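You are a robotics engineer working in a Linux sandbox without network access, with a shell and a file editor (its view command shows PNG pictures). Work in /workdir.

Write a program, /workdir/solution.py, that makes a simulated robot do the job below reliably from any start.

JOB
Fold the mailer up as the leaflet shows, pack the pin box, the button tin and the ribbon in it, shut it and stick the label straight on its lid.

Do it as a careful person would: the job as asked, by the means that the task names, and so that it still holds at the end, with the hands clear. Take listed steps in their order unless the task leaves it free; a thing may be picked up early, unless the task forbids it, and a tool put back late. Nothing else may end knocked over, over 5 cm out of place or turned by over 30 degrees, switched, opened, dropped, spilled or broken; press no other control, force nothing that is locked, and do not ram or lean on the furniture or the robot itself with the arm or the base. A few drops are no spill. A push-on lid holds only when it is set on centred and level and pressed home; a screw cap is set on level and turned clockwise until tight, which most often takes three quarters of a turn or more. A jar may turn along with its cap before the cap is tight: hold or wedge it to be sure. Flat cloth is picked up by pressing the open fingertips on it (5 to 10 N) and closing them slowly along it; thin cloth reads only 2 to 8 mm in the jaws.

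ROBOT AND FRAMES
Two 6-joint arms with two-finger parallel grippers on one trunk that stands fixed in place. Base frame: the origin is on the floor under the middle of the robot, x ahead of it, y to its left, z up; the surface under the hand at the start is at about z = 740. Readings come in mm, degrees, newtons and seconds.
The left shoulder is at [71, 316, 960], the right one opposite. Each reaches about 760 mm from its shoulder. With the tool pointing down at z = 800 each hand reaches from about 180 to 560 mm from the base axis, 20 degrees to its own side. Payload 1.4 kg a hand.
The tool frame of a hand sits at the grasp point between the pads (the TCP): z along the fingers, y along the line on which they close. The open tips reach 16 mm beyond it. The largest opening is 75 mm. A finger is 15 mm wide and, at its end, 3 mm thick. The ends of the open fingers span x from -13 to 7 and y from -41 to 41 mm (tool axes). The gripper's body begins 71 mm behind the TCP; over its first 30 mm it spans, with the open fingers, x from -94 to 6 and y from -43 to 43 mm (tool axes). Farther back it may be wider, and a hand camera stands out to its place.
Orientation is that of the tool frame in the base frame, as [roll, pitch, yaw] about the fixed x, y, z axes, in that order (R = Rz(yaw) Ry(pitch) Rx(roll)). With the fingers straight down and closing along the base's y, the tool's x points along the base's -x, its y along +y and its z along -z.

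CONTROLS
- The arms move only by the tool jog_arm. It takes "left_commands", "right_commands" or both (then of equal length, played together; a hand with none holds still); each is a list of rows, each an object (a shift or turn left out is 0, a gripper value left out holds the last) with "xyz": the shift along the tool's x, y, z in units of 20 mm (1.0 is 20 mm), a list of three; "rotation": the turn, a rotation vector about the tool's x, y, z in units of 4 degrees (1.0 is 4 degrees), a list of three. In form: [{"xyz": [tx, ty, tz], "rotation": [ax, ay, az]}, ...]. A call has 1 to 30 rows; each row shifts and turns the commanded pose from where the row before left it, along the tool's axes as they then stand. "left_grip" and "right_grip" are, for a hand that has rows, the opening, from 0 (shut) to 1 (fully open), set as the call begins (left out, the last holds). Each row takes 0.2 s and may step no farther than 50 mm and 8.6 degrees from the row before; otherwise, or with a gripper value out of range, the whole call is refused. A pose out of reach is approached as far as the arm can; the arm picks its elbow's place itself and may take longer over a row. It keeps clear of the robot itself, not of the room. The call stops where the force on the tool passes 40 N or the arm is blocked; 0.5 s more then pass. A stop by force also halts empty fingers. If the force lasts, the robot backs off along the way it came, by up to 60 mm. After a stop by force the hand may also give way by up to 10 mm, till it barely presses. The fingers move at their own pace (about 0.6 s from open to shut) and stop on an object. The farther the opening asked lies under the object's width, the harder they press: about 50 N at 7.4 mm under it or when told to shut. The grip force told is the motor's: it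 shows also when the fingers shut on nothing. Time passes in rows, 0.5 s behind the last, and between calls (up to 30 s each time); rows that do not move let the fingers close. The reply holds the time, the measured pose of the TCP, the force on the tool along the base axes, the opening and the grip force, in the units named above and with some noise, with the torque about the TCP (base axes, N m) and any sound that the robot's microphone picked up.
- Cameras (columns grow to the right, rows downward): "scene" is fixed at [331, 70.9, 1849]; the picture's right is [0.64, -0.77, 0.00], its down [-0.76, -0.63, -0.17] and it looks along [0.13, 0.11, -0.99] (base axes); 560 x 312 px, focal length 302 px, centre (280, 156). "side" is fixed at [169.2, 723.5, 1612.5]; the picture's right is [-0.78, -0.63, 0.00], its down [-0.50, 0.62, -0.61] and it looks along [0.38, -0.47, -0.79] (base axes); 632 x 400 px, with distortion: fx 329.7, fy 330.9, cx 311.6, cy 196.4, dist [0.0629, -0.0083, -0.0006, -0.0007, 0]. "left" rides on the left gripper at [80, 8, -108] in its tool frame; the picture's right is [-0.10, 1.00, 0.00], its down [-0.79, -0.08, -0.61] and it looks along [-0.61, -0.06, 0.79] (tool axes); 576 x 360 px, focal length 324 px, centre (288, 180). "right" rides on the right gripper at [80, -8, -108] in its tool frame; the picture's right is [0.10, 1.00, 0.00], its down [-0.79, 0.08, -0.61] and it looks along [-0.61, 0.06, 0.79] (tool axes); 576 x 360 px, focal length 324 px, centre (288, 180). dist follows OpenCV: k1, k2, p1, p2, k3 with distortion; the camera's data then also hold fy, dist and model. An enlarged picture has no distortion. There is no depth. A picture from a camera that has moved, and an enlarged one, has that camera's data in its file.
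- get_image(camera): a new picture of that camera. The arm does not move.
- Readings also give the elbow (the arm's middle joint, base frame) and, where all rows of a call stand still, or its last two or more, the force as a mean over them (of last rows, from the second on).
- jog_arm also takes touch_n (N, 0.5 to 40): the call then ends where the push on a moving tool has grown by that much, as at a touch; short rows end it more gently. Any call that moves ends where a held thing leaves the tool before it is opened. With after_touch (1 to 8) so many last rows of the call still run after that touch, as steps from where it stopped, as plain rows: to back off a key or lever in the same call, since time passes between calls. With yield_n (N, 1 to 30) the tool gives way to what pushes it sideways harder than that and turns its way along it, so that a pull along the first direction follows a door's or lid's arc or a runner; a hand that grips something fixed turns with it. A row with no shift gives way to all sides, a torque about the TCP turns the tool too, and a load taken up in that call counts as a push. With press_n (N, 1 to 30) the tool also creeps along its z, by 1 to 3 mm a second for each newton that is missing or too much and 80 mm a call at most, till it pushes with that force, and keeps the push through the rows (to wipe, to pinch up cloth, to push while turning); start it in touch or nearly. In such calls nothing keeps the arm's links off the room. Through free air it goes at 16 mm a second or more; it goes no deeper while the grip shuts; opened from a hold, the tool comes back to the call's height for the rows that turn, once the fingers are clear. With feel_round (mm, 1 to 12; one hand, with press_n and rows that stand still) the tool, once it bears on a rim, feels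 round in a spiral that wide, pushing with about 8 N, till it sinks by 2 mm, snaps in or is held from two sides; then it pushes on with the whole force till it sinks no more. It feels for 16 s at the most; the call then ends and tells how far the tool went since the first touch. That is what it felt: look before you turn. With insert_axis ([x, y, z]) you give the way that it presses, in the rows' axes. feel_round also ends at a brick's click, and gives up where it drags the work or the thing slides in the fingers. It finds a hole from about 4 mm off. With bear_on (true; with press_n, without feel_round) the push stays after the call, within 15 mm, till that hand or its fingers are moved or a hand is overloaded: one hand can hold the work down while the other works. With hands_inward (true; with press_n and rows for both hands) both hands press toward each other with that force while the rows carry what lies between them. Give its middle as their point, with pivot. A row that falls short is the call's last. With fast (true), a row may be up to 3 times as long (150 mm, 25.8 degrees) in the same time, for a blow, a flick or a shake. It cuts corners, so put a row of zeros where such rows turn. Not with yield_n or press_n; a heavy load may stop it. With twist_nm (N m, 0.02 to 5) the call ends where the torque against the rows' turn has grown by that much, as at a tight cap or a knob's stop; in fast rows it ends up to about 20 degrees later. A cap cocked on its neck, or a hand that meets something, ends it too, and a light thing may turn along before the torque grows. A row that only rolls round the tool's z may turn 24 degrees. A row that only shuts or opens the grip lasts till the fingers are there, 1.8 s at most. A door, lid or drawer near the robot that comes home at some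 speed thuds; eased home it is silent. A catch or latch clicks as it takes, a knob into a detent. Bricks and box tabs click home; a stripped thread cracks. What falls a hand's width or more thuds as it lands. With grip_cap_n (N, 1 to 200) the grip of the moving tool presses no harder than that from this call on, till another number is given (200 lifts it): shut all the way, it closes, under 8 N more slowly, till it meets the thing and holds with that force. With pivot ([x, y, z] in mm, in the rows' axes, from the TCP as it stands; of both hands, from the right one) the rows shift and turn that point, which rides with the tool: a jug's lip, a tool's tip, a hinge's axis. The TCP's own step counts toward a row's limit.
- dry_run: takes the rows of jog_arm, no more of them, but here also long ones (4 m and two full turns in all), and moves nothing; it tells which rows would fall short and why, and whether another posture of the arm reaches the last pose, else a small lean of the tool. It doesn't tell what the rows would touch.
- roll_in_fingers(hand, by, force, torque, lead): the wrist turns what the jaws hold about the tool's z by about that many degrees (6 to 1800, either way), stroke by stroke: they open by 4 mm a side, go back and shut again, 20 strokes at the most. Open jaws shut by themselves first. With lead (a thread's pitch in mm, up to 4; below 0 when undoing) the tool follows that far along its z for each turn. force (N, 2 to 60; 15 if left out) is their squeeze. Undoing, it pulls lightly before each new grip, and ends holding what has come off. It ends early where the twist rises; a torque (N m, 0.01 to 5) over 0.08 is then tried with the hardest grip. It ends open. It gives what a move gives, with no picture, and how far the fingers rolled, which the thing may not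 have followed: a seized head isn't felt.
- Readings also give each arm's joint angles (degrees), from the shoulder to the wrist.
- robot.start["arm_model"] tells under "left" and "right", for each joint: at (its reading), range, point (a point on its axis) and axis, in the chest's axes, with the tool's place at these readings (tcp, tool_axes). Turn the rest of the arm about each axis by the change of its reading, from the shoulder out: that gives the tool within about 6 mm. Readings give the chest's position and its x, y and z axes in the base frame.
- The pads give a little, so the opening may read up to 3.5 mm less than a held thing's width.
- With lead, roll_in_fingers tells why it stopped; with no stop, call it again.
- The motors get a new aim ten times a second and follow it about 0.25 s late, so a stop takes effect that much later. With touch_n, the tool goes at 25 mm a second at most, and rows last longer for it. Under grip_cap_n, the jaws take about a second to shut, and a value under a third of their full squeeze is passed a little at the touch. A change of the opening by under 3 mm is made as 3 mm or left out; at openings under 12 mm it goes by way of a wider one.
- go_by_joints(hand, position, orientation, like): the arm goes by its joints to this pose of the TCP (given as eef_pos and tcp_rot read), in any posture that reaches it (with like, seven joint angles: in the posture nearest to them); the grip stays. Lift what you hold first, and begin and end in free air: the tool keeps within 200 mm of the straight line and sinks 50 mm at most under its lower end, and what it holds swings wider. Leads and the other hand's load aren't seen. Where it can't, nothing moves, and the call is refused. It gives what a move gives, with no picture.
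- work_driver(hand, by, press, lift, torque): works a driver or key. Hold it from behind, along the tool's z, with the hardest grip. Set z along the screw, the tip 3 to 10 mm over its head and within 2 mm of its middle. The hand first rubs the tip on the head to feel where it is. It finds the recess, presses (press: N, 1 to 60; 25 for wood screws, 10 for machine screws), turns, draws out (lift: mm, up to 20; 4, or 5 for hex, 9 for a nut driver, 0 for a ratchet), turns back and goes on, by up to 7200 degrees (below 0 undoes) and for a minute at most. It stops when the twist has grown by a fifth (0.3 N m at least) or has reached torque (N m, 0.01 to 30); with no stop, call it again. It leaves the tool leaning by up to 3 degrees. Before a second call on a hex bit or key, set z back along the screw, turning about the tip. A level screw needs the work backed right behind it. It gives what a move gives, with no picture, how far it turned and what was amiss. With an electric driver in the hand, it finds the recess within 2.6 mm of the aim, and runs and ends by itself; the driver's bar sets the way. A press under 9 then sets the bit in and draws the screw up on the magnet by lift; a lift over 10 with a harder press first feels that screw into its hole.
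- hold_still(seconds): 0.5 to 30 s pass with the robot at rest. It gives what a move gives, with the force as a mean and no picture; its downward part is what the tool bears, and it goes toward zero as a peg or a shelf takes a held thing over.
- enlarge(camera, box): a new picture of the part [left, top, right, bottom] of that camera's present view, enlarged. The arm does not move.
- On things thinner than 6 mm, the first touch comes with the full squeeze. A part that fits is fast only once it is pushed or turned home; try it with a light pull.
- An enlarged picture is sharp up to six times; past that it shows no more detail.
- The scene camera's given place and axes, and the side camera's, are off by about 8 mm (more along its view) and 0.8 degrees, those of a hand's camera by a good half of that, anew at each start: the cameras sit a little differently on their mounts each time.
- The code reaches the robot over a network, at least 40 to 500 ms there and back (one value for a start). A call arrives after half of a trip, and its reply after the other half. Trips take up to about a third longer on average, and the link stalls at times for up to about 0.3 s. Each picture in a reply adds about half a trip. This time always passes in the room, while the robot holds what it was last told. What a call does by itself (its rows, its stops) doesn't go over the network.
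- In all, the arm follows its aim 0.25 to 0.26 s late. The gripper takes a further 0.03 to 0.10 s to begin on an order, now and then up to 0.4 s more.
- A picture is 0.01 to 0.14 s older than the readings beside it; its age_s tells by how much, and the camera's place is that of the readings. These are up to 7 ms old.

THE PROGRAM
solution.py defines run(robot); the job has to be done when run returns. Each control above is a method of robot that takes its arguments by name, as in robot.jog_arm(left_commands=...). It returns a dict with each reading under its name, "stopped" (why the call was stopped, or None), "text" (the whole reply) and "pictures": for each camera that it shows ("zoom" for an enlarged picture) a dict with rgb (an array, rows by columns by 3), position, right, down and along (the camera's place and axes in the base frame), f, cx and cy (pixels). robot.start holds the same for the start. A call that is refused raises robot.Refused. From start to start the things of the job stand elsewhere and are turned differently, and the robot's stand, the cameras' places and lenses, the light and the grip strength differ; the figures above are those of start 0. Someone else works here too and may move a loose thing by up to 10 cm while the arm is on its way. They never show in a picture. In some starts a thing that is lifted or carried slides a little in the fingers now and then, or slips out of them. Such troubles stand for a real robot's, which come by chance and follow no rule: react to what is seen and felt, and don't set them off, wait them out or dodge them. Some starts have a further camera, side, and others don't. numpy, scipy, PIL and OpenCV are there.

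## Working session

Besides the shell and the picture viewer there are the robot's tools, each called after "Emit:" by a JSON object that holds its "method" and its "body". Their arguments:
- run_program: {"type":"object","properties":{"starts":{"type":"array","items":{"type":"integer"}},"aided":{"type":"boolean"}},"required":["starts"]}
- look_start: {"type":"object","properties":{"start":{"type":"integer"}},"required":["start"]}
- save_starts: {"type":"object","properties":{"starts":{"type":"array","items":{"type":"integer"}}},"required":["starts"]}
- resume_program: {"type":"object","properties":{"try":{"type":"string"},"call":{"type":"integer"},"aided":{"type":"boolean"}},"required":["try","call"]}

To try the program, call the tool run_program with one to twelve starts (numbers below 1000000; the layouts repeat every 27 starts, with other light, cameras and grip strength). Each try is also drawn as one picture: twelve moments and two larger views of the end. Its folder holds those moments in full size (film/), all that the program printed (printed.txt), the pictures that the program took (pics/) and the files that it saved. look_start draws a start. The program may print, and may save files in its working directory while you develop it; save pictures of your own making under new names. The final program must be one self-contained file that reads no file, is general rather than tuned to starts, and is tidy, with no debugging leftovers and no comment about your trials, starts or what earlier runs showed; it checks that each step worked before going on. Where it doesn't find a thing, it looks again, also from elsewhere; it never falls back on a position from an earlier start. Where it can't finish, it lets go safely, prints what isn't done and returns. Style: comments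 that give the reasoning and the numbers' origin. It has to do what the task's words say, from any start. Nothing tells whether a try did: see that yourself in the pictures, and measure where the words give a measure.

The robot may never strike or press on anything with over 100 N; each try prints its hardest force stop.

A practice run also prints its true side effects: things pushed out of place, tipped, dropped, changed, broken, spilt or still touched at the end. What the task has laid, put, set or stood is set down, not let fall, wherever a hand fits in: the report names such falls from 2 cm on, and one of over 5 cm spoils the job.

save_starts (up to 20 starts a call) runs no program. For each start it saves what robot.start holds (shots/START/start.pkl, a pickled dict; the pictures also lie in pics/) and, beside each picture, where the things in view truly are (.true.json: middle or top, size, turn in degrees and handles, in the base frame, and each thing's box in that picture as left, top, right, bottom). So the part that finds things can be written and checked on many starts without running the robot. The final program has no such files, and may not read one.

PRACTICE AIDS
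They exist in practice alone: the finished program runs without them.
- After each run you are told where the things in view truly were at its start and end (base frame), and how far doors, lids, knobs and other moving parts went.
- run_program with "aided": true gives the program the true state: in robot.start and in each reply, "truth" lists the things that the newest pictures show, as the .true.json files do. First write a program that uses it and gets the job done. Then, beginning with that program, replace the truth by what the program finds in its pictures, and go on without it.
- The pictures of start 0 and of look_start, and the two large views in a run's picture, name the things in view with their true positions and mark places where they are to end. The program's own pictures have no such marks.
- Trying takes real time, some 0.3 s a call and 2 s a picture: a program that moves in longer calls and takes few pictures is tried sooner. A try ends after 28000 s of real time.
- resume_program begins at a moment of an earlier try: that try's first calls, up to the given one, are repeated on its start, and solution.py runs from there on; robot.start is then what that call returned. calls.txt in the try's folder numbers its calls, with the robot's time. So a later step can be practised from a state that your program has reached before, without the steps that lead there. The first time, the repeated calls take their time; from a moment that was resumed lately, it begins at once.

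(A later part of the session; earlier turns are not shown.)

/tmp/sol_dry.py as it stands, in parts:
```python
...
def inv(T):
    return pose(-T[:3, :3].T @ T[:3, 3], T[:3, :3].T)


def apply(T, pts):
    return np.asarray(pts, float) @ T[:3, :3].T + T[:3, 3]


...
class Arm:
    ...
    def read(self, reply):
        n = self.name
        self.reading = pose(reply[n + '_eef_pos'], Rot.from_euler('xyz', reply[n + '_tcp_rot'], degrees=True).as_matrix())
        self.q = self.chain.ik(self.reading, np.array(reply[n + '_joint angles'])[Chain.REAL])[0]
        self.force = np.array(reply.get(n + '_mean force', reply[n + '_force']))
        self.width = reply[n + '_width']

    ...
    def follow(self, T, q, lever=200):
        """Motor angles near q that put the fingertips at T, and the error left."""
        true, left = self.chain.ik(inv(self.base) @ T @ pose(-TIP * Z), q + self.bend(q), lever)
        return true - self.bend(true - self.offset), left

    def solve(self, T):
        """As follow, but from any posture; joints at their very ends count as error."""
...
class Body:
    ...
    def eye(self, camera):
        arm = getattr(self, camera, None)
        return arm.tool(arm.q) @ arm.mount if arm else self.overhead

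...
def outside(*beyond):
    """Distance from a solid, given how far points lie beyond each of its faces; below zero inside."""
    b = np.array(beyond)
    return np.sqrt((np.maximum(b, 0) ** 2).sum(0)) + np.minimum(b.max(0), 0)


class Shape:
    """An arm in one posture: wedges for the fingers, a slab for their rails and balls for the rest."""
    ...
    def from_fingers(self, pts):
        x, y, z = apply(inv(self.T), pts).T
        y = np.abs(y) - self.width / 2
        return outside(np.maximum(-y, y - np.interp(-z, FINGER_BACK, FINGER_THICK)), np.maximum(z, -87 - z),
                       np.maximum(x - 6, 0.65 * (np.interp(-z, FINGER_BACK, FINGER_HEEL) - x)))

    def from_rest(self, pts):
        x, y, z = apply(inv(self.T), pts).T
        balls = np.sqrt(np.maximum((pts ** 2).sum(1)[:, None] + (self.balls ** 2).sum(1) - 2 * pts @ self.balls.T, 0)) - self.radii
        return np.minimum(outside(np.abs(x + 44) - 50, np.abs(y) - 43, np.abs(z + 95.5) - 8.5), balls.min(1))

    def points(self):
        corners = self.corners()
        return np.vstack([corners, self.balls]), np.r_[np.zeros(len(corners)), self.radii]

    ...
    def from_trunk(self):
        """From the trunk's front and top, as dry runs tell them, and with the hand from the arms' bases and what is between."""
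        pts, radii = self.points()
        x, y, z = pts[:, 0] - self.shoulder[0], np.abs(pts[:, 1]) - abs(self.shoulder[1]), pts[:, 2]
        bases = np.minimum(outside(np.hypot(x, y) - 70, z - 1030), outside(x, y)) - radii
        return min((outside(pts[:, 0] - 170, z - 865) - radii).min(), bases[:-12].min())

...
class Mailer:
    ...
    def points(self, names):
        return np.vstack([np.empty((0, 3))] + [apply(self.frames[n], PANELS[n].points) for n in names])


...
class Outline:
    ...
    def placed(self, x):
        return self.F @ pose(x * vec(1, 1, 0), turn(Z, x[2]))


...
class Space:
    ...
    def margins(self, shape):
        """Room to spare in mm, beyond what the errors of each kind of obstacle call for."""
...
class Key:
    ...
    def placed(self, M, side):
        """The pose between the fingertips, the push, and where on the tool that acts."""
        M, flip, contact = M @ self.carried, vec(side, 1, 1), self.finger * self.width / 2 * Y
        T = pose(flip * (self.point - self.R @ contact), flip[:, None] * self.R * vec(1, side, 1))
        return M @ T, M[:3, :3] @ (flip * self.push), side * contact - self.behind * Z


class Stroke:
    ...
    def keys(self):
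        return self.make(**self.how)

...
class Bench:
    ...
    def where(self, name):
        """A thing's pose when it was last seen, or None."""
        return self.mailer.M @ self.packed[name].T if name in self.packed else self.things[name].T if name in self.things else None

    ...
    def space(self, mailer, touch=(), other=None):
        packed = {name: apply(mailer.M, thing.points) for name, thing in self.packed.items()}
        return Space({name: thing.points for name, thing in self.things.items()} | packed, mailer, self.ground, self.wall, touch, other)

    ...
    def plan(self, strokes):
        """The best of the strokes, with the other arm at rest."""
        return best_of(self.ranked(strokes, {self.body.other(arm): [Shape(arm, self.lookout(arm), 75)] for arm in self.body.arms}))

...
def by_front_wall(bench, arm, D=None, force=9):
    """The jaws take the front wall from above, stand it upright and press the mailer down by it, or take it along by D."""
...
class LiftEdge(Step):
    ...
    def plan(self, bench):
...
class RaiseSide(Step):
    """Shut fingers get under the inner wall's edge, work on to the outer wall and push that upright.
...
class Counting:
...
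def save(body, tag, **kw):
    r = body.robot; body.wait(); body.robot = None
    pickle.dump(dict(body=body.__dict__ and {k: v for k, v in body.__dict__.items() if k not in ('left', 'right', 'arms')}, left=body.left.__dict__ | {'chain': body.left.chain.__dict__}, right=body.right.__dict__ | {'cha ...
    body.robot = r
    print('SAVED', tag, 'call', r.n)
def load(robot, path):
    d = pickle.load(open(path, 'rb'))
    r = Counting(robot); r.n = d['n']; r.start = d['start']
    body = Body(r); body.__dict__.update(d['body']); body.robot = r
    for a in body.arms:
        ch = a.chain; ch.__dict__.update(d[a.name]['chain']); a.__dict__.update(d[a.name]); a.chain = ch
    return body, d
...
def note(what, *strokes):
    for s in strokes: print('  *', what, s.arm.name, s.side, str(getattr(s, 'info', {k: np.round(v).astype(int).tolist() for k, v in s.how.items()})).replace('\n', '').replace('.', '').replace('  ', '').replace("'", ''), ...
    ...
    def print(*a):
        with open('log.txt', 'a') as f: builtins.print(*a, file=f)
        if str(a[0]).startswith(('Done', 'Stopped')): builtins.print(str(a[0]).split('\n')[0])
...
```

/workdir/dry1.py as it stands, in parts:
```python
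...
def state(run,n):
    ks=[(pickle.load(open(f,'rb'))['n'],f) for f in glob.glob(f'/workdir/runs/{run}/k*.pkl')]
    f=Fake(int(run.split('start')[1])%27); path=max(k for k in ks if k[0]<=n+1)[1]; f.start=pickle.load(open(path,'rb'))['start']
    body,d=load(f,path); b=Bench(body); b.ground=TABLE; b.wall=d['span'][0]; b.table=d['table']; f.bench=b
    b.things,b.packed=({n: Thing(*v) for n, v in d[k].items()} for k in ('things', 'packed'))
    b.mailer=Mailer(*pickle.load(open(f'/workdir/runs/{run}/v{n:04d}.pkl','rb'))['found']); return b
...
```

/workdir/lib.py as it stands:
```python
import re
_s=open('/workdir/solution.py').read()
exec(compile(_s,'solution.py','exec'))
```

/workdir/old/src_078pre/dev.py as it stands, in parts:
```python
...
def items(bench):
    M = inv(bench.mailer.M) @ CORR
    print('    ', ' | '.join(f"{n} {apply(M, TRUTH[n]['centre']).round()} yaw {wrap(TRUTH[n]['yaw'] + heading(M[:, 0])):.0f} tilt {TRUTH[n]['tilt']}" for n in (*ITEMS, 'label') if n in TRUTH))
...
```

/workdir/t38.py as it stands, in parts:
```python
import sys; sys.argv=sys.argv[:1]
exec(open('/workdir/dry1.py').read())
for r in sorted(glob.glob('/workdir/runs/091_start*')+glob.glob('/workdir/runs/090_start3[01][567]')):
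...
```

```bash
cd /workdir && cp -r src old/src_093; grep -v "head pan" runs/093_start309/log.txt | sed -n '/== raise the left side/,$p' | cut -c1-220 | head -70
```

```text
== raise the left side #0 call 574 real 1406 cpu 134
  * 4.6 left -1 {toward: 0, tilt: 55, v: 0} things:5 card:1
  * 4.6 right 1 {u: 45, tilt: 42} 
  <578> 0.52 at [405. -93.] -89 err 0.4 0.3 0.2 
  [595] [96.5  0.1 43.7] tip [94.2 -2.  43.3] w 0.0 f [-1.6 -0.2  0.1]: F=90 rfe=86 lfe=90 rbe=85 lbe=90 LO=90 LI=23 | M -0.6 -0.1 -0.1 
  <605> 0.50 at [405. -94.] -89 err 0.3 0.6 -0.1 | F=78 B=82 rfe=88 lfe=85(90) rbe=86 lbe=87 LO=48 RI=20 LI=24
SAVED k10 call 606
== raise the right side #0 call 606 real 1501 cpu 136
  * 5.3 right 1 {toward: 0, tilt: 55, v: 0} card:2 touched:10
  * 5.3 left -1 {u: 55, tilt: 34} card:9
  <610> 0.58 at [405. -94.] -90 err 0.2 0.6 -0.3 
   (627) the right forearm leant on something, up to 6 N
  [630] [96.5  0.1 43.7] tip [88.8 -1.4 46.3] w 0.0 f [-0.7  0.4 -0.2]: F=89 rfe=91 lfe=85 rbe=85 lbe=86 LO=48 RT=-2 | M -2.1 1.4 0.2 
  <640> 0.56 at [408. -94.] -90 err 0.3 0.5 -0.2 | F=78 B=82 rfe=89(86) lfe=85 rbe=86 lbe=88 LO=47 RI=16 LI=24
== raise the right side #1 call 640 real 1601 cpu 140
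  * 5.4 right 1 {toward: 0, tilt: 55, v: 0} card:2 touched:8
  * 5.4 left -1 {u: 55, tilt: 34} card:9
  <644> 0.57 at [408. -94.] -90 err 0.2 0.7 -0.4 
   (661) the right forearm leant on something, up to 6 N
  [664] [96.5  0.1 43.7] tip [88.7 -0.9 46.4] w 0.0 f [-0.7  0.5 -0.3]: F=90 rfe=92 lfe=86 rbe=85 lbe=86 LO=47 RT=-2 | M -1.1 0.8 0.3 
  <674> 0.56 at [406. -92.] -90 err 0.4 0.7 -0.2 | F=78 B=82 rfe=88 lfe=85 rbe=86 lbe=88 LO=47 RI=13(17) LI=24
== raise the right side #2 call 674 real 1702 cpu 143
  * 5.4 right 1 {toward: 0, tilt: 55, v: 0} card:3 touched:6
  * 5.4 left -1 {u: 55, tilt: 34} card:9
  <678> 0.57 at [406. -92.] -90 err 0.2 0.7 -0.3 
   (689) stopped in row 3 (right hand): the force on the tool passed its limit at 40 N (the readings are from after the stop); the commanded pose is now the measured one
  TROUBLE an arm was stopped on its way @do>poise>go>play self.body.play({stroke.arm: rows}, **options)
  <702> 0.50 at [409. -91.] -91 err 0.3 0.6 -0.1 | F=78 B=81 rfe=88 lfe=85 rbe=86 lbe=87 LO=47 RI=16 LI=24
  (705) button tin left 0.49 at [517. 101. 748.] by [-0.8 -3.   0. ] err [-0.  -3.1] -0.0
  (707) pin box scene 0.79 at [595. 112. 748.] by [0. 0. 0.] err [-0.1 -0.4] -0.9
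  (708) ribbon scene 0.83 at [672. 118. 748.] by [ 0.  -0.5  0. ] err [-0.8 -0.4] 0.0
  (709) board scene 0.36 at [593. 116. 740.] by [ 0.   0.5 -0. ] err [-2.2  3.8] -0.7
== raise the right side #3 call 709 real 1768 cpu 146
  * 6.2 right 1 {toward: -15, tilt: 55, v: 0} card:3 touched:5
  * 6.2 left -1 {u: 55, tilt: 34} card:9
  <713> 0.57 at [409. -91.] -91 err 0.2 0.4 -0.3 
   (723) stopped in row 9 (right hand): the force on the tool passed its limit at 40 N (the readings are from after the stop); the commanded pose is now the measured one
  TROUBLE an arm was stopped on its way @do>approach>travel>play self.body.play({arm: rows[first:]}, grip_cap_n=200)
  <734> 0.50 at [412. -90.] -92 err 0.5 0.4 -0.1 | F=78 B=81 rfe=88 lfe=85 rbe=86 lbe=87 LO=47 RI=15 LI=24
  (737) button tin left 0.51 at [517. 101. 748.] by [-0.5  0.   0. ] err [-0.5 -3.1] -0.0
  (739) pin box scene 0.79 at [595. 112. 748.] by [0. 0. 0.] err [-0.1 -0.4] -0.9
  (740) ribbon scene 0.83 at [672. 118. 748.] by [0. 0. 0.] err [-0.8 -0.4] 0.0
  (741) board scene 0.35 at [593. 116. 740.] by [ 0.   0.  -0.2] err [-2.2  3.8] -0.9
Stopped: could not raise the right side (an arm was stopped on its way).
Not done: raise the right side, roll the right inner wall over, roll the left inner wall over, pack the pin box, pack the button tin, pack the ribbon, fold the right lid wing, fold the left lid wing, fold the tuck flap, 
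```

```bash
cd /workdir && grep -v "head pan" runs/093_start348/log.txt | sed -n '/== raise the left side/,$p' | cut -c1-220 | tail -50
```

```text
== raise the left side #0 call 806 real 2317 cpu 436
  (808) button tin scene 0.67 at [263. 359. 748.] by [0. 0. 0.] err [1.3 1.1] -0.0
  (809) pin box scene 0.81 at [340. 353. 748.] by [0. 0. 0.] err [ 0.2 -0.1] 0.4
  (810) ribbon scene 0.84 at [418. 346. 748.] by [0. 0. 0.] err [ 0.8 -0.3] 0.0
  (811) board scene 0.28 at [345. 347. 740.] by [ -9.5 -10.    0. ] err [ 5.  -5.4] -0.2
  here inf free 5.8 best 10.7 after 8
  * move [347.  42.] -103 x1.0 right 1 {u: 55, tilt: 26} 
  <816> 0.49 at [322. 107.] -63 err 0.1 0.5 -0.1 
  <832> 0.45 at [345.  47.] -103 err 0.1 0.1 -0.0 | F=70 B=81 rfe=82 lfe=83 rbe=86 lbe=85 RI=17(20) LI=18
  * 11.7 left -1 {toward: -15, tilt: 49, v: 0} things:-0 card:-1 touched:2
  * 11.7 right 1 {u: 55, tilt: 42} trunk:2 card:5
   (834) right hand out of reach, approached as far as the arm can: row 18 (row 18: the arm would meet the robot's body; short by 5.0 mm and 1.0 degrees)
  TROUBLE an arm was stopped on its way @do>__enter__>gripped>begin>approach>travel>play self.body.play({arm: rows[first:]}, grip_cap_n=200)
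  <842> 0.45 at [345.  47.] -103 err 0.1 -0.0 -0.0 | F=70 B=81 rfe=82 lfe=82 rbe=86 lbe=85 RI=17(20) LI=17
  (844) button tin scene 0.67 at [263. 359. 748.] by [0. 0. 0.] err [1.3 1.1] -0.0
  (845) pin box scene 0.79 at [340. 353. 748.] by [ 0.  -0.5  0. ] err [ 0.7 -0.1] 0.4
  (846) ribbon scene 0.84 at [418. 346. 748.] by [0. 0. 0.] err [ 0.8 -0.3] 0.0
  (847) board scene 0.29 at [336. 357. 740.] by [-0.5 -0.5  0.2] err [-3.7  4.4] 0.0
== raise the left side #1 call 847 real 2397 cpu 448
  (848) button tin scene 0.67 at [263. 359. 748.] by [0. 0. 0.] err [1.3 1.1] -0.0
  (849) pin box scene 0.81 at [340. 353. 748.] by [0.  0.5 0. ] err [ 0.2 -0.1] 0.4
  (850) ribbon scene 0.84 at [418. 346. 748.] by [0. 0. 0.] err [ 0.8 -0.3] 0.0
  (851) board scene 0.30 at [336. 358. 740.] by [ 0.5 -0.5  0. ] err [-3.6  5.4] -0.2
  here 12.7 free 6.8 best 7.7 after 0
  * 12.7 left -1 {toward: -15, tilt: 49, v: 0} things:-0 card:-1 touched:2
  * 12.7 right 1 {u: 45, tilt: 42} trunk:3
  <856> 0.57 at [345.  47.] -102 err 0.1 -0.1 0.1 
  [871] [98.3  0.1 43.7] tip [94.4 -3.2 44.3] w 0.0 f [-1.5 -0.   0.5]: F=90 rfe=80 lfe=90 rbe=85 lbe=90 LO=90 LI=21 | M 1.7 -0.7 -0.1 
  <881> 0.49 at [346.  46.] -102 err 0.3 -0.1 0.1 | F=70 B=81 rfe=82 lfe=85 rbe=86 lbe=85 LO=48 RI=17(20) LI=23
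SAVED k10 call 882
== raise the right side #0 call 882 real 2511 cpu 456
  (884) button tin scene 0.67 at [263. 359. 748.] by [0. 0. 0.] err [1.3 1.1] -0.0
  (885) pin box scene 0.81 at [340. 353. 748.] by [0. 0. 0.] err [ 0.2 -0.1] 0.4
  (886) ribbon scene 0.84 at [418. 346. 748.] by [0. 0. 0.] err [ 0.8 -0.3] 0.0
  (887) board scene 0.33 at [345. 357. 740.] by [ 0.  -9.5  0.6] err [5.3 4.2] 0.4
  here inf free 8.4 best 12.9 after 7
  * move [417. 121.] -112 x1.0 left -1 {u: 55, tilt: 26} 
  <891> 0.52 at [347.  46.] -103 err 0.2 0.2 -0.0 
  <908> 0.34 at [413. 122.] -112 err -0.1 0.0 -0.1 | F=70 B=81 rfe=82 lfe=87 rbe=86 lbe=85 LO=49 RI=17 LI=23
  * 15.2 right 1 {toward: -15, tilt: 43, v: -12} trunk:-0 things:4 card:1 touched:0
  * 15.2 left -1 {u: 55, tilt: 26} 
  <912> 0.32 at [413. 121.] -112 err -0.0 0.3 -0.0 
   (925) stopped in row 5 (right hand): the force on the tool passed its limit at 40 N (the readings are from after the stop); the commanded pose is now the measured one
  TROUBLE an arm was stopped on its way @do>go>play self.body.play({stroke.arm: rows}, **options)
   (929) right hand out of reach, approached as far as the arm can: row 6 (row 6: the arm would meet the robot's body; short by 6.0 mm and 0.0 degrees)
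   (935) right hand out of reach, approached as far as the arm can: row 5 (row 5: the arm would meet the robot's body; short by 16.0 mm and 0.0 degrees)
Stopped: an arm was stopped on its way.
Not done: raise the right side, roll the right inner wall over, roll the left inner wall over, pack the pin box, pack the button tin, pack the ribbon, fold the right lid wing, fold the left lid wing, fold the tuck flap, 
   (941) right hand out of reach, approached as far as the arm can: row 5 (row 5: the arm would meet the robot's body; short by 15.0 mm and 0.0 degrees)
```

```bash
cd /workdir && grep -v "head pan" runs/093_start309/log.txt | sed -n 1,14p | cut -c1-200; ./pv 2 1 093_start309/630 093_start309/664 093_start348/871 093_start348/911
```

```text
calibrated True [ 293.5 -122.5] -87.8 1.11
scene 0.74 [ 3.  13.1 -5.2] corr [-12.6  -0.7   0. ] -0.25
  (67) label scene 0.57 at [ 403. -479.  815.] by [  4.5  -3.2 -10. ] err [24.4 22.3] -83.3
  (68) label scene 0.31 at [ 476. -665.  815.] by [-5.8 -6.2 17.2] err [  97.6 -164. ] 85.4
  (69) label scene 0.38 at [ 441. -552.  815.] by [ -5.7 -10.7  38. ] err [ 62.4 -50.5] 66.5
  (74) label scene 0.58 at [ 379. -501.  815.] by [ 1.7  2.  -1.7] err [ 0.2 -0.4] -0.5
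  (75) label scene 0.51 at [ 504. -206.  815.] by [ 3.7  2.5 -3.6] err [125.5 295.2] -52.8
  (76) label scene 0.53 at [293. 263. 815.] by [ -3.8  10.  -11.7] err [-85.8 764.4] -49.5
  (78) label left 0.70 at [ 663. -347.  815.] by [0.5 0.5 3.3] err [283.8 154. ] -51.3
  (80) button tin scene 0.00 at [ 326. -177.  748.] by [-29.3 -29.3   0. ] err [-191.7 -281.8] 0.0
  (81) button tin scene 0.66 at [518. 104. 748.] by [-2.5 -0.5  0. ] err [ 0.8 -0.1] -0.0
  (83) pin box scene 0.34 at [ 323. -223.  743.] by [ 23.   -9.5 -10.2] err [-272.7 -335.4] -64.4
  (84) pin box scene 0.79 at [595. 112. 748.] by [-1.8 -4.5 -5.1] err [-0.1 -0.4] -0.9
  (86) ribbon scene 0.42 at [ 366. -197.  748.] by [-10.2  10.3   0. ] err [-306.4 -315.4] -0.0
```

View /workdir/m1.png

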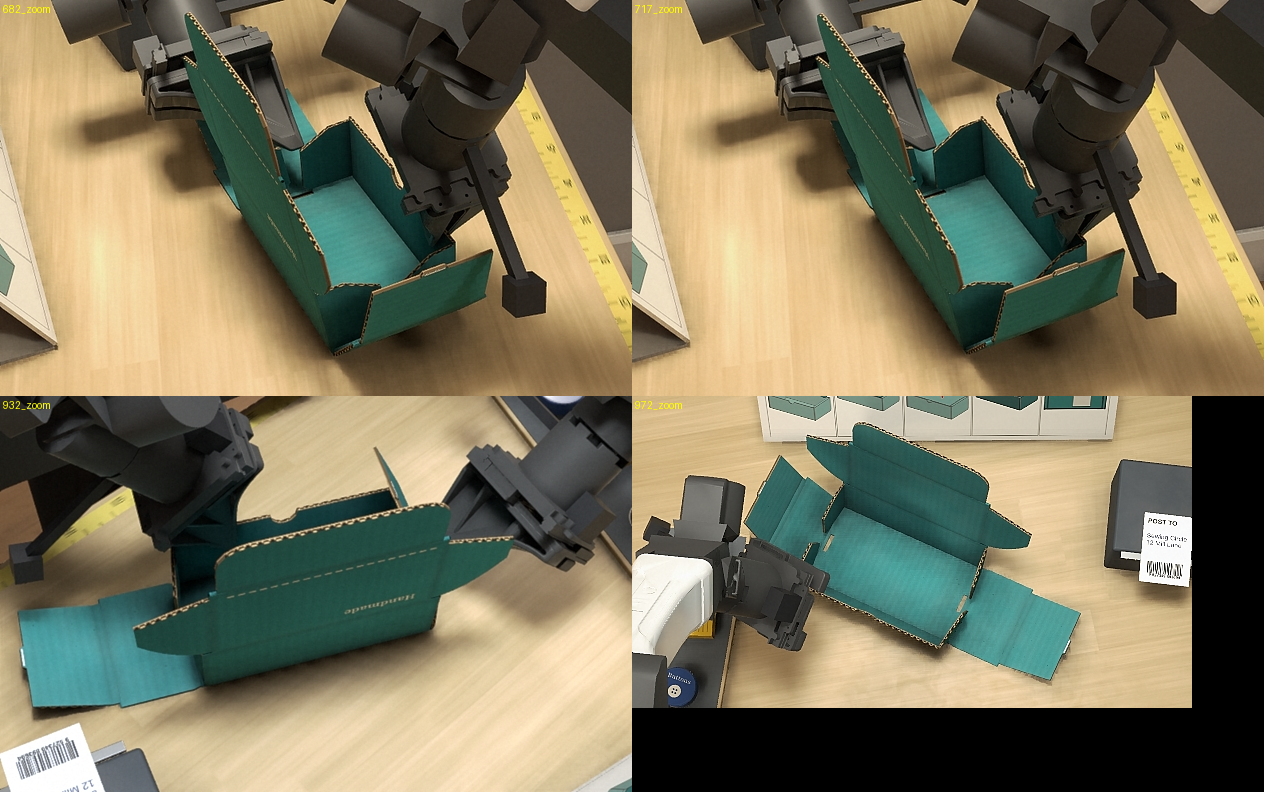

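```bash
cd /workdir && cat ti.py | head -20; python3 ti.py 093_start309/74 093_start309/78 093_start309/67 093_start309/75; cat > t39.py <<'E'
import sys; sys.argv=sys.argv[:1]
exec(open('/workdir/dry1.py').read())
def nominal(arm,q,w):
    a=copy.copy(arm); a.base=np.eye(4); a.bend=lambda q:0*q
    return Shape(a,q,w)
def rep(b,s):
    q=None
    for k in s.keys:
        T=k.placed(b.mailer.M,s.side)[0]; q,l=s.arm.solve(T) if q is None else s.arm.follow(T,q)
        out=[]
        for sh in (Shape(s.arm,q,k.width), nominal(s.arm,q,k.width)):
            p,r=sh.points(); d=outside(p[:,0]-170,p[:,2]-865)-r; i=d.argmin(); out+= [round(sh.from_trunk()), i, p[i].round().tolist(), r[i]]
        print(q.round(), out, {k:round(v) for k,v in b.space(b.mailer,s.touch).margins(Shape(s.arm,q,k.width)).items()})
b=state('093_start348',832); print(pickle.load(open('/workdir/runs/093_start348/k10.pkl','rb'))['corr'])
s=[s for s in by_front_wall(b,b.body.right) if s.how==dict(u=55,tilt=42)][0]; rep(b,s)
b=state('093_start348',908)
p=RaiseSide(b,b.body.right).plan(b); note('',*p[1:]); rep(b,p[1])
E
python3 t39.py; head -3 runs/093_start348/log.txt
```

```text
import sys,pickle
from lib import *
from PIL import Image
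ims=[]
for a in sys.argv[1:]:
    r,n=a.split('/'); d=pickle.load(open(f'runs/{r}/i{int(n):04d}.pkl','rb'))
    p=Picture.__new__(Picture); p.__dict__.update(d['pic'])
    im=np.ascontiguousarray(np.uint8(p.rgb))
    o=Outline(d['name'],p,d['F']); T=o.placed(d['x'])
    for x,y in p.pixels(apply(T,o.points+o.size[2]*Z))[::2]: cv2.circle(im,(int(x),int(y)),1,(255,0,0),-1)
    h,w=im.shape[:2]; im=im[:,(w-h)//2:(w+h)//2]; im=cv2.resize(im,(260,260))
    cv2.putText(im,a[9:]+' '+d['name'],(2,12),0,0.4,(255,255,0)); ims.append(im)
while len(ims)%4: ims.append(0*ims[0])
Image.fromarray(np.vstack([np.hstack(ims[i:i+4]) for i in range(0,len(ims),4)])).save('m1.png')
[[ 1.  -0.   0.  -2.2]
 [ 0.   1.   0.  -0.4]
 [ 0.   0.   1.   0. ]
 [ 0.   0.   0.   1. ]]
[ 59.   2. 156. -23.  92. -28.] [5, np.int64(37), [169.0, -84.0, 870.0], np.float64(0.0), 5, np.int64(37), [174.0, -87.0, 867.0], np.float64(0.0)] {'trunk': 2, 'table': 77, 'wall': 197, 'things': 164, 'card': 17, 'touched': 100}
[ 59.  19. 149. -34.  92. -29.] [18, np.int64(31), [188.0, -12.0, 863.0], np.float64(0.0), 21, np.int64(31), [191.0, -15.0, 860.0], np.float64(0.0)] {'trunk': 15, 'table': 39, 'wall': 197, 'things': 142, 'card': 8, 'touched': 45}
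[ 59.  19. 149. -34.  92. -29.] [18, np.int64(31), [188.0, -12.0, 863.0], np.float64(0.0), 21, np.int64(31), [191.0, -15.0, 860.0], np.float64(0.0)] {'trunk': 15, 'table': 45, 'wall': 197, 'things': 142, 'card': 5, 'touched': 45}
[ 46.  20. 139. -16.  69. -26.] [54, np.int64(64), [73.0, -284.0, 961.0], np.float64(42.0), 53, np.int64(64), [74.0, -286.0, 960.0], np.float64(42.0)] {'trunk': 51, 'table': 48, 'wall': 194, 'things': 113, 'card': 6, 'touched': 48}
  *  right 1 {toward: -15, tilt: 43, v: -12} trunk:-0 things:4 card:1 touched:0
  *  left -1 {u: 55, tilt: 26} 
[ 19.  14. 157. -28.  68.  63.] [10, np.int64(38), [186.0, -122.0, 887.0], np.float64(17.0), 7, np.int64(38), [187.0, -127.0, 882.0], np.float64(17.0)] {'trunk': 7, 'table': 65, 'wall': 187, 'things': 48, 'card': 131, 'touched': 123}
[ 21.  32. 156. -46.  69.  64.] [3, np.int64(38), [190.0, -113.0, 837.0], np.float64(17.0), 3, np.int64(38), [190.0, -118.0, 832.0], np.float64(17.0)] {'trunk': 0, 'table': 15, 'wall': 187, 'things': 10, 'card': 130, 'touched': 80}
[ 26.  33. 150. -43.  72.  68.] [15, np.int64(38), [202.0, -83.0, 837.0], np.float64(17.0), 15, np.int64(38), [202.0, -89.0, 832.0], np.float64(17.0)] {'trunk': 12, 'table': 15, 'wall': 189, 'things': 4, 'card': 98, 'touched': 58}
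[ 27.  30. 149. -39.  73.  69.] [18, np.int64(38), [205.0, -76.0, 850.0], np.float64(17.0), 19, np.int64(38), [206.0, -81.0, 845.0], np.float64(17.0)] {'trunk': 15, 'table': 28, 'wall': 189, 'things': 5, 'card': 89, 'touched': 62}
[ 30.  35. 145. -41.  75.  72.] [26, np.int64(38), [213.0, -56.0, 836.0], np.float64(17.0), 27, np.int64(38), [214.0, -61.0, 831.0], np.float64(17.0)] {'trunk': 23, 'table': 14, 'wall': 190, 'things': 10, 'card': 69, 'touched': 37}
[ 31.  32. 144. -37.  76.  72.] [29, np.int64(38), [216.0, -47.0, 848.0], np.float64(17.0), 31, np.int64(38), [218.0, -52.0, 843.0], np.float64(17.0)] {'trunk': 26, 'table': 26, 'wall': 190, 'things': 11, 'card': 59, 'touched': 39}
[ 34.  36. 140. -37.  77.  74.] [36, np.int64(38), [223.0, -30.0, 840.0], np.float64(17.0), 38, np.int64(38), [225.0, -35.0, 835.0], np.float64(17.0)] {'trunk': 33, 'table': 18, 'wall': 191, 'things': 20, 'card': 41, 'touched': 22}
[ 35.  32. 137. -31.  78.  75.] [42, np.int64(38), [229.0, -18.0, 859.0], np.float64(17.0), 43, np.int64(38), [230.0, -23.0, 855.0], np.float64(17.0)] {'trunk': 39, 'table': 38, 'wall': 191, 'things': 22, 'card': 26, 'touched': 40}
[ 36.  31. 135. -28.  79.  76.] [46, np.int64(38), [233.0, -8.0, 869.0], np.float64(17.0), 47, np.int64(38), [234.0, -13.0, 864.0], np.float64(17.0)] {'trunk': 43, 'table': 47, 'wall': 192, 'things': 23, 'card': 15, 'touched': 50}
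[ 37.  31. 133. -25.  79.  77.] [50, np.int64(38), [236.0, 2.0, 874.0], np.float64(17.0), 52, np.int64(38), [238.0, -3.0, 869.0], np.float64(17.0)] {'trunk': 47, 'table': 52, 'wall': 192, 'things': 27, 'card': 5, 'touched': 55}
[ 37.  31. 131. -24.  80.  77.] [53, np.int64(38), [239.0, 9.0, 876.0], np.float64(17.0), 53, np.int64(64), [76.0, -288.0, 960.0], np.float64(42.0)] {'trunk': 50, 'table': 54, 'wall': 192, 'things': 31, 'card': -1, 'touched': 57}
[ 32.  26. 142. -29.  76.  73.] [34, np.int64(38), [220.0, -39.0, 877.0], np.float64(17.0), 35, np.int64(38), [221.0, -44.0, 872.0], np.float64(17.0)] {'trunk': 31, 'table': 55, 'wall': 191, 'things': 16, 'card': 49, 'touched': 60}
[ 27.  10. 147. -17.  73.  69.] [50, np.int64(38), [205.0, -76.0, 922.0], np.float64(17.0), 46, np.int64(38), [206.0, -81.0, 917.0], np.float64(17.0)] {'trunk': 47, 'table': 100, 'wall': 189, 'things': 58, 'card': 80, 'touched': 118}
calibrated True [291.1  15. ] -66.7 1.09
scene 0.82 [-1.1 -0.5 -1.4] corr [-2.3  2.2  0. ] 0.53
  (67) label scene 0.87 at [ 438. -183.  815.] by [-1.  -0.5 -0.3] err [ 0.7 -0.4] 0.1
```

View /workdir/m1.png

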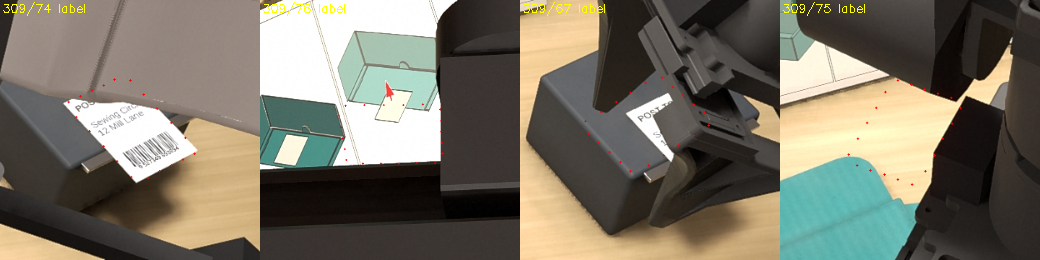

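```bash
cd /workdir && cat >> t39.py <<'E'
s=p[1]; q=None
for k in s.keys[:4]:
    T=k.placed(b.mailer.M,s.side)[0]; q,l=s.arm.solve(T) if q is None else s.arm.follow(T,q); sh=Shape(s.arm,q,0)
    for n in ('feeder','label'):
        P=b.things[n].points; d1,d2=sh.from_fingers(P),sh.from_rest(P); i=np.minimum(d1,d2).argmin()
        db=np.linalg.norm(sh.balls-P[i],axis=1)-sh.radii
        print(n, d1.min().round(), d2.min().round(), 'pt', P[i].round(), 'in label frame', apply(inv(b.where('label')),P[i]).round(), 'tool', apply(inv(sh.T),P[i]).round(), 'ball', db.argmin(), db.min().round(), sh.balls[db.argmin()].round())
E
python3 t39.py | tail -8; ls runs/093_start348/film; python3 - <<'E'
from PIL import Image
import glob
fs=sorted(glob.glob('/workdir/runs/093_start348/film/*'))
print([Image.open(f).size for f in fs[-3:]])
Image.open('/workdir/runs/093_start348/film.png').save('/workdir/m1.png')
E
```

```text
feeder 82.0 89.0 pt [ 426. -242.  815.] in label frame [60. -8.  0.] tool [-178.  -21.  -47.] ball 9 128.0 [ 293. -195.  892.]
label 58.0 61.0 pt [ 396. -207.  816.] in label frame [ 28. -40.   1.] tool [-134.  -13.  -41.] ball 9 96.0 [ 293. -195.  892.]
feeder 44.0 62.0 pt [ 429. -202.  815.] in label frame [20. -8.  0.] tool [-159.   30.  -67.] ball 9 103.0 [ 296. -186.  842.]
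label 20.0 33.0 pt [ 398. -180.  816.] in label frame [  0. -40.   1.] tool [-122.   31.  -68.] ball 9 73.0 [ 296. -186.  842.]
feeder 39.0 53.0 pt [ 431. -176.  815.] in label frame [-7. -8.  0.] tool [-153.   24.  -73.] ball 9 94.0 [ 308. -156.  842.]
label 14.0 25.0 pt [ 400. -152.  814.] in label frame [-28. -40.  -1.] tool [-115.   24.  -72.] ball 9 63.0 [ 308. -156.  842.]
feeder 40.0 57.0 pt [ 431. -176.  815.] in label frame [-7. -8.  0.] tool [-155.   10.  -69.] ball 9 96.0 [ 311. -149.  855.]
label 15.0 29.0 pt [ 400. -152.  816.] in label frame [-28. -40.   1.] tool [-117.   11.  -70.] ball 9 64.0 [ 311. -149.  855.]
00_0s.png
01_34s.png
02_118s.png
03_139s.png
04_242s.png
05_393s.png
06_609s.png
07_758s.png
08_960s.png
09_1186s.png
10_1619s.png
11_1832s.png
[(640, 400), (640, 400), (640, 400)]
```

View /workdir/m1.png

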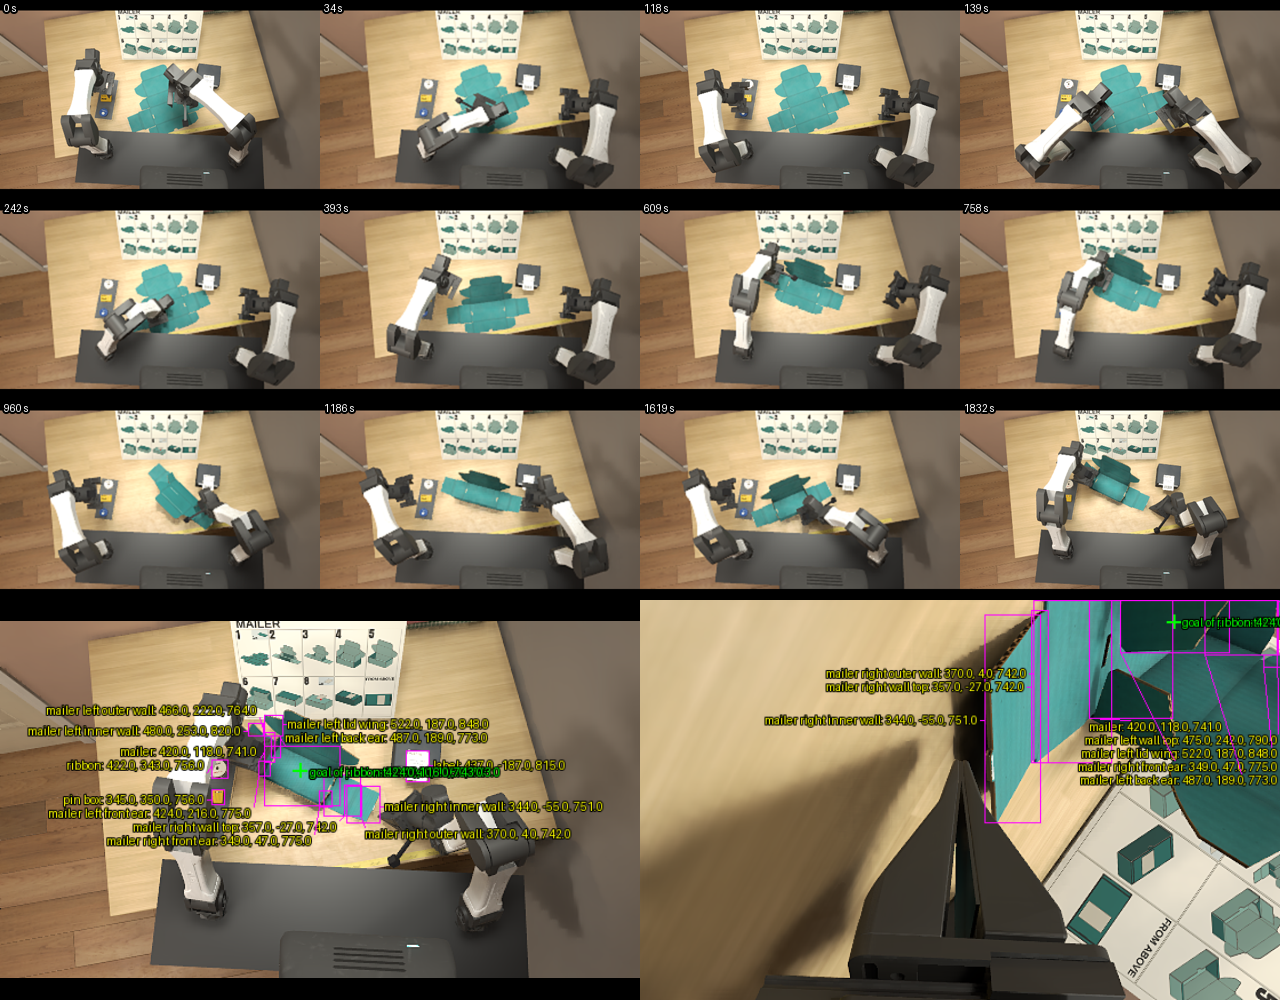

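```bash
cd /workdir && grep -v "head pan\|scene 0\.\|SAVED" runs/093_start344/log.txt | cut -c1-170 | tail -48; grep -v "head pan" runs/093_start319/log.txt | sed -n '/== pack the ribbon/,$p' | cut -c1-170 | head -24
```

```text
== fold up the back wall #0 call 324 real 782 cpu 77
  here inf free 0.0 best 4.9 after 8
  * move [350. 209.] -84 x1.0 left -1 {u: 55, tilt: 34} 
  <333> 0.34 at [398. 119.] -107 err -0.4 0.4 0.0 
  <350> 0.37 at [359. 205.] -82 err -0.2 0.4 0.0 | F=82 B=67 lbe=-5 RI=17 LI=22
  * 4.5 left -1 (56, -1, array([[ 66, 151,89], [ 19, -50, -22]]), -1) things:8
  <354> 0.38 at [359. 205.] -82 err -0.3 0.1 -0.1 
  [364] held tip [95.6 27.6 33.4] w 2.1 f [  1.8  -2.3 -12.1]: F=82 B=147 lfe=3 lbe=-42 LI=23 | M 7.3 -15.0 -7.2 
  <371> 0.39 at [333. 210.] -100 err -0.1 0.3 0.1 | F=82 B=87 rbe=-12 lbe=-10(-7) RI=17 LI=22
  <374> 0.39 at [333. 210.] -100 err 0.0 0.3 0.1 | F=81 B=86 rbe=-13 lbe=-9 RI=16 LI=22
== fold up the back wall #1 call 374 real 1012 cpu 139
  * 0.3 left -1 (56, -1, array([[ 86, 160,94], [ -9, -51, -23]]), 0) aimtrunk:9
  <378> 0.43 at [333. 210.] -100 err 0.1 -0.1 0.1 
  [388] held tip [89.6 18.7 27.5] w 2.1 f [  1.6  -1.8 -13. ]: F=81 B=149 lfe=3 lbe=-40 LO=2 LI=23 | M 8.9 -30.0 -11.7 tilt 1 
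  <395> 0.44 at [301. 238.] -122 err 0.4 -0.1 0.1 | F=81 B=88 lfe=2 rbe=-18 lbe=-12(-7) RI=16 LI=22 lw=0(9)
  <398> 0.46 at [301. 238.] -122 err 0.3 -0.2 0.1 | F=81 B=88 lfe=2 rbe=-18 lbe=-10(-7) RI=15 LI=22 lw=1(9)
== fold in the right front ear #0 call 399 real 1085 cpu 148
  here inf free 2.8 best 21.7 after 36
  TROUBLE the hands have no room for it @make_room>strokes_of return strokes_of(NO_PLAN)
== fold in the right front ear #0 call 404 real 1106 cpu 157
  here inf free 2.8 best 11.6 after 17
  TROUBLE no hand has room to move the mailer @make_room>move_toward move_toward(bench, goal)
  <412> 0.52 at [301. 238.] -122 err 0.3 -0.2 0.1 | F=81 B=88 lfe=1 rbe=-18 lbe=-10(-7) RI=15 LI=22 lw=4(9)
== fold in the right front ear #1 call 417 real 1143 cpu 166
  here inf free 2.9 best 13.2 after 41
  TROUBLE no hand has room to move the mailer @make_room>move_toward move_toward(bench, goal)
  <425> 0.54 at [301. 238.] -122 err 0.3 -0.2 0.1 | F=81 B=88 lfe=1 rbe=-18 lbe=-9 RI=15 LI=22 lw=7
== fold in the right front ear #2 call 430 real 1175 cpu 178
  here inf free 2.9 best 22.8 after 38
  TROUBLE the hands have no room for it @make_room>strokes_of return strokes_of(NO_PLAN)
== fold in the left front ear #0 call 434 real 1193 cpu 187
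  here inf free 4.7 best 4.7 after 0
  TROUBLE no hand has room to move the mailer @make_room>move_toward move_toward(bench, goal)
  <442> 0.54 at [301. 238.] -122 err 0.3 -0.2 0.0 | F=81 B=88 lfe=-1(3) rbe=-18 lbe=-9 RI=15 LI=22 lw=8
== fold in the left front ear #1 call 447 real 1231 cpu 195
  here inf free 4.7 best 4.8 after 0
  TROUBLE no hand has room to move the mailer @make_room>move_toward move_toward(bench, goal)
  <455> 0.54 at [301. 238.] -122 err 0.2 -0.2 0.0 | F=81 B=88 lfe=-1(3) rbe=-18 lbe=-9 RI=15 LI=22 lw=8
== fold in the left front ear #2 call 460 real 1263 cpu 203
  here inf free 4.7 best 4.7 after 0
  TROUBLE no hand has room to move the mailer @make_room>move_toward move_toward(bench, goal)
  <468> 0.54 at [301. 238.] -122 err 0.2 -0.2 0.0 | F=81 B=88 lfe=-1(3) rbe=-18 lbe=-8 RI=15 LI=23 lw=8
== fold in the left front ear #3 call 473 real 1287 cpu 211
  here inf free 4.7 best 4.8 after 0
  TROUBLE no hand has room to move the mailer @make_room>move_toward move_toward(bench, goal)
  <481> 0.55 at [301. 238.] -122 err 0.3 -0.2 0.0 | F=81 B=88 lfe=-1(3) rbe=-18 lbe=-8 RI=14 LI=23 lw=8
Stopped: could not fold in the left front ear (no hand has room to move the mailer).
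Not done: fold in the right front ear, fold in the right back ear, fold in the left front ear, fold in the left back ear, raise the left side, raise the right side, roll 
== pack the ribbon #0 call 1014 real 2579 cpu 178
  * staged left 1 {turned: 180, tilt: 48} reach:1
  * staged left 1 {spot: [-233, 30, 0], toward: -90} 
  (1022) ribbon left 0.42 at [757. 235. 748.] by [12.5  4.3  0. ] err [12.9  2.6] -0.0
  (1022) ribbon left 0.61 at [753. 234. 748.] by [9.2 2.8 0. ] err [9.6 1.1] -0.0
  TROUBLE the ribbon was moved @do return self.do(*staged[1:])
  <1029> 0.62 at [446. 130.] -86 err 1.3 1.0 -0.1 | F=89 B=89 rfe=90 lfe=90 rbe=90 lbe=90 RO=91 LO=94(90) RT=80 LT=80 RI=100 LI=100
  (1030) ribbon scene 0.84 at [744. 231. 748.] by [0. 0. 0.] err [ 0.4 -1.7] -0.0
  (1033) button tin left 0.66 at [458. 132. 743.] by [-2.5  0.   0. ] err [-1.2 -0.9] -0.0
  (1036) pin box left 0.64 at [443.  78. 743.] by [-0.5  0.1  0. ] err [-1.2 -0.7] -0.3
  (1037) ribbon scene 0.84 at [744. 231. 748.] by [0. 0. 0.] err [ 0.4 -1.7] -0.0
  (1038) board scene 0.29 at [685. 274. 740.] by [ 0.  -0.3  0. ] err [ 1.4 -7.7] -0.8
== pack the ribbon #0 call 1038 real 2627 cpu 191
  * staged left 1 {turned: 180, tilt: 48} reach:1
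  * staged left 1 {spot: [-233, 30, 0], toward: -90} 
  (1046) ribbon left 0.24 at [755. 233. 748.] by [10.8  2.1  0. ] err [11.2  0.4] -0.0
  (1046) ribbon left 0.67 at [751. 232. 748.] by [6.9 0.7 0. ] err [ 7.3 -1. ] -0.0
  TROUBLE the ribbon was moved @do return self.do(*staged[1:])
  <1053> 0.62 at [446. 130.] -86 err 1.3 1.1 -0.1 | F=89 B=89 rfe=89 lfe=90 rbe=90 lbe=90 RO=91 LO=94(90) RT=80 LT=80 RI=100 LI=100
  (1054) ribbon scene 0.84 at [744. 231. 748.] by [0. 0. 0.] err [ 0.4 -1.7] -0.0
  (1057) button tin left 0.66 at [458. 132. 743.] by [-0.5 -0.5  0. ] err [-0.9 -1.5] -0.0
  (1060) pin box left 0.64 at [443.  78. 743.] by [ 0.  -0.5  0. ] err [-1.1 -1.2] -0.3
  (1061) ribbon scene 0.84 at [744. 231. 748.] by [0. 0. 0.] err [ 0.4 -1.7] -0.0
  (1062) board scene 0.29 at [685. 274. 740.] by [ 0.  -0.3 -0.2] err [ 1.4 -7.7] -1.0
```

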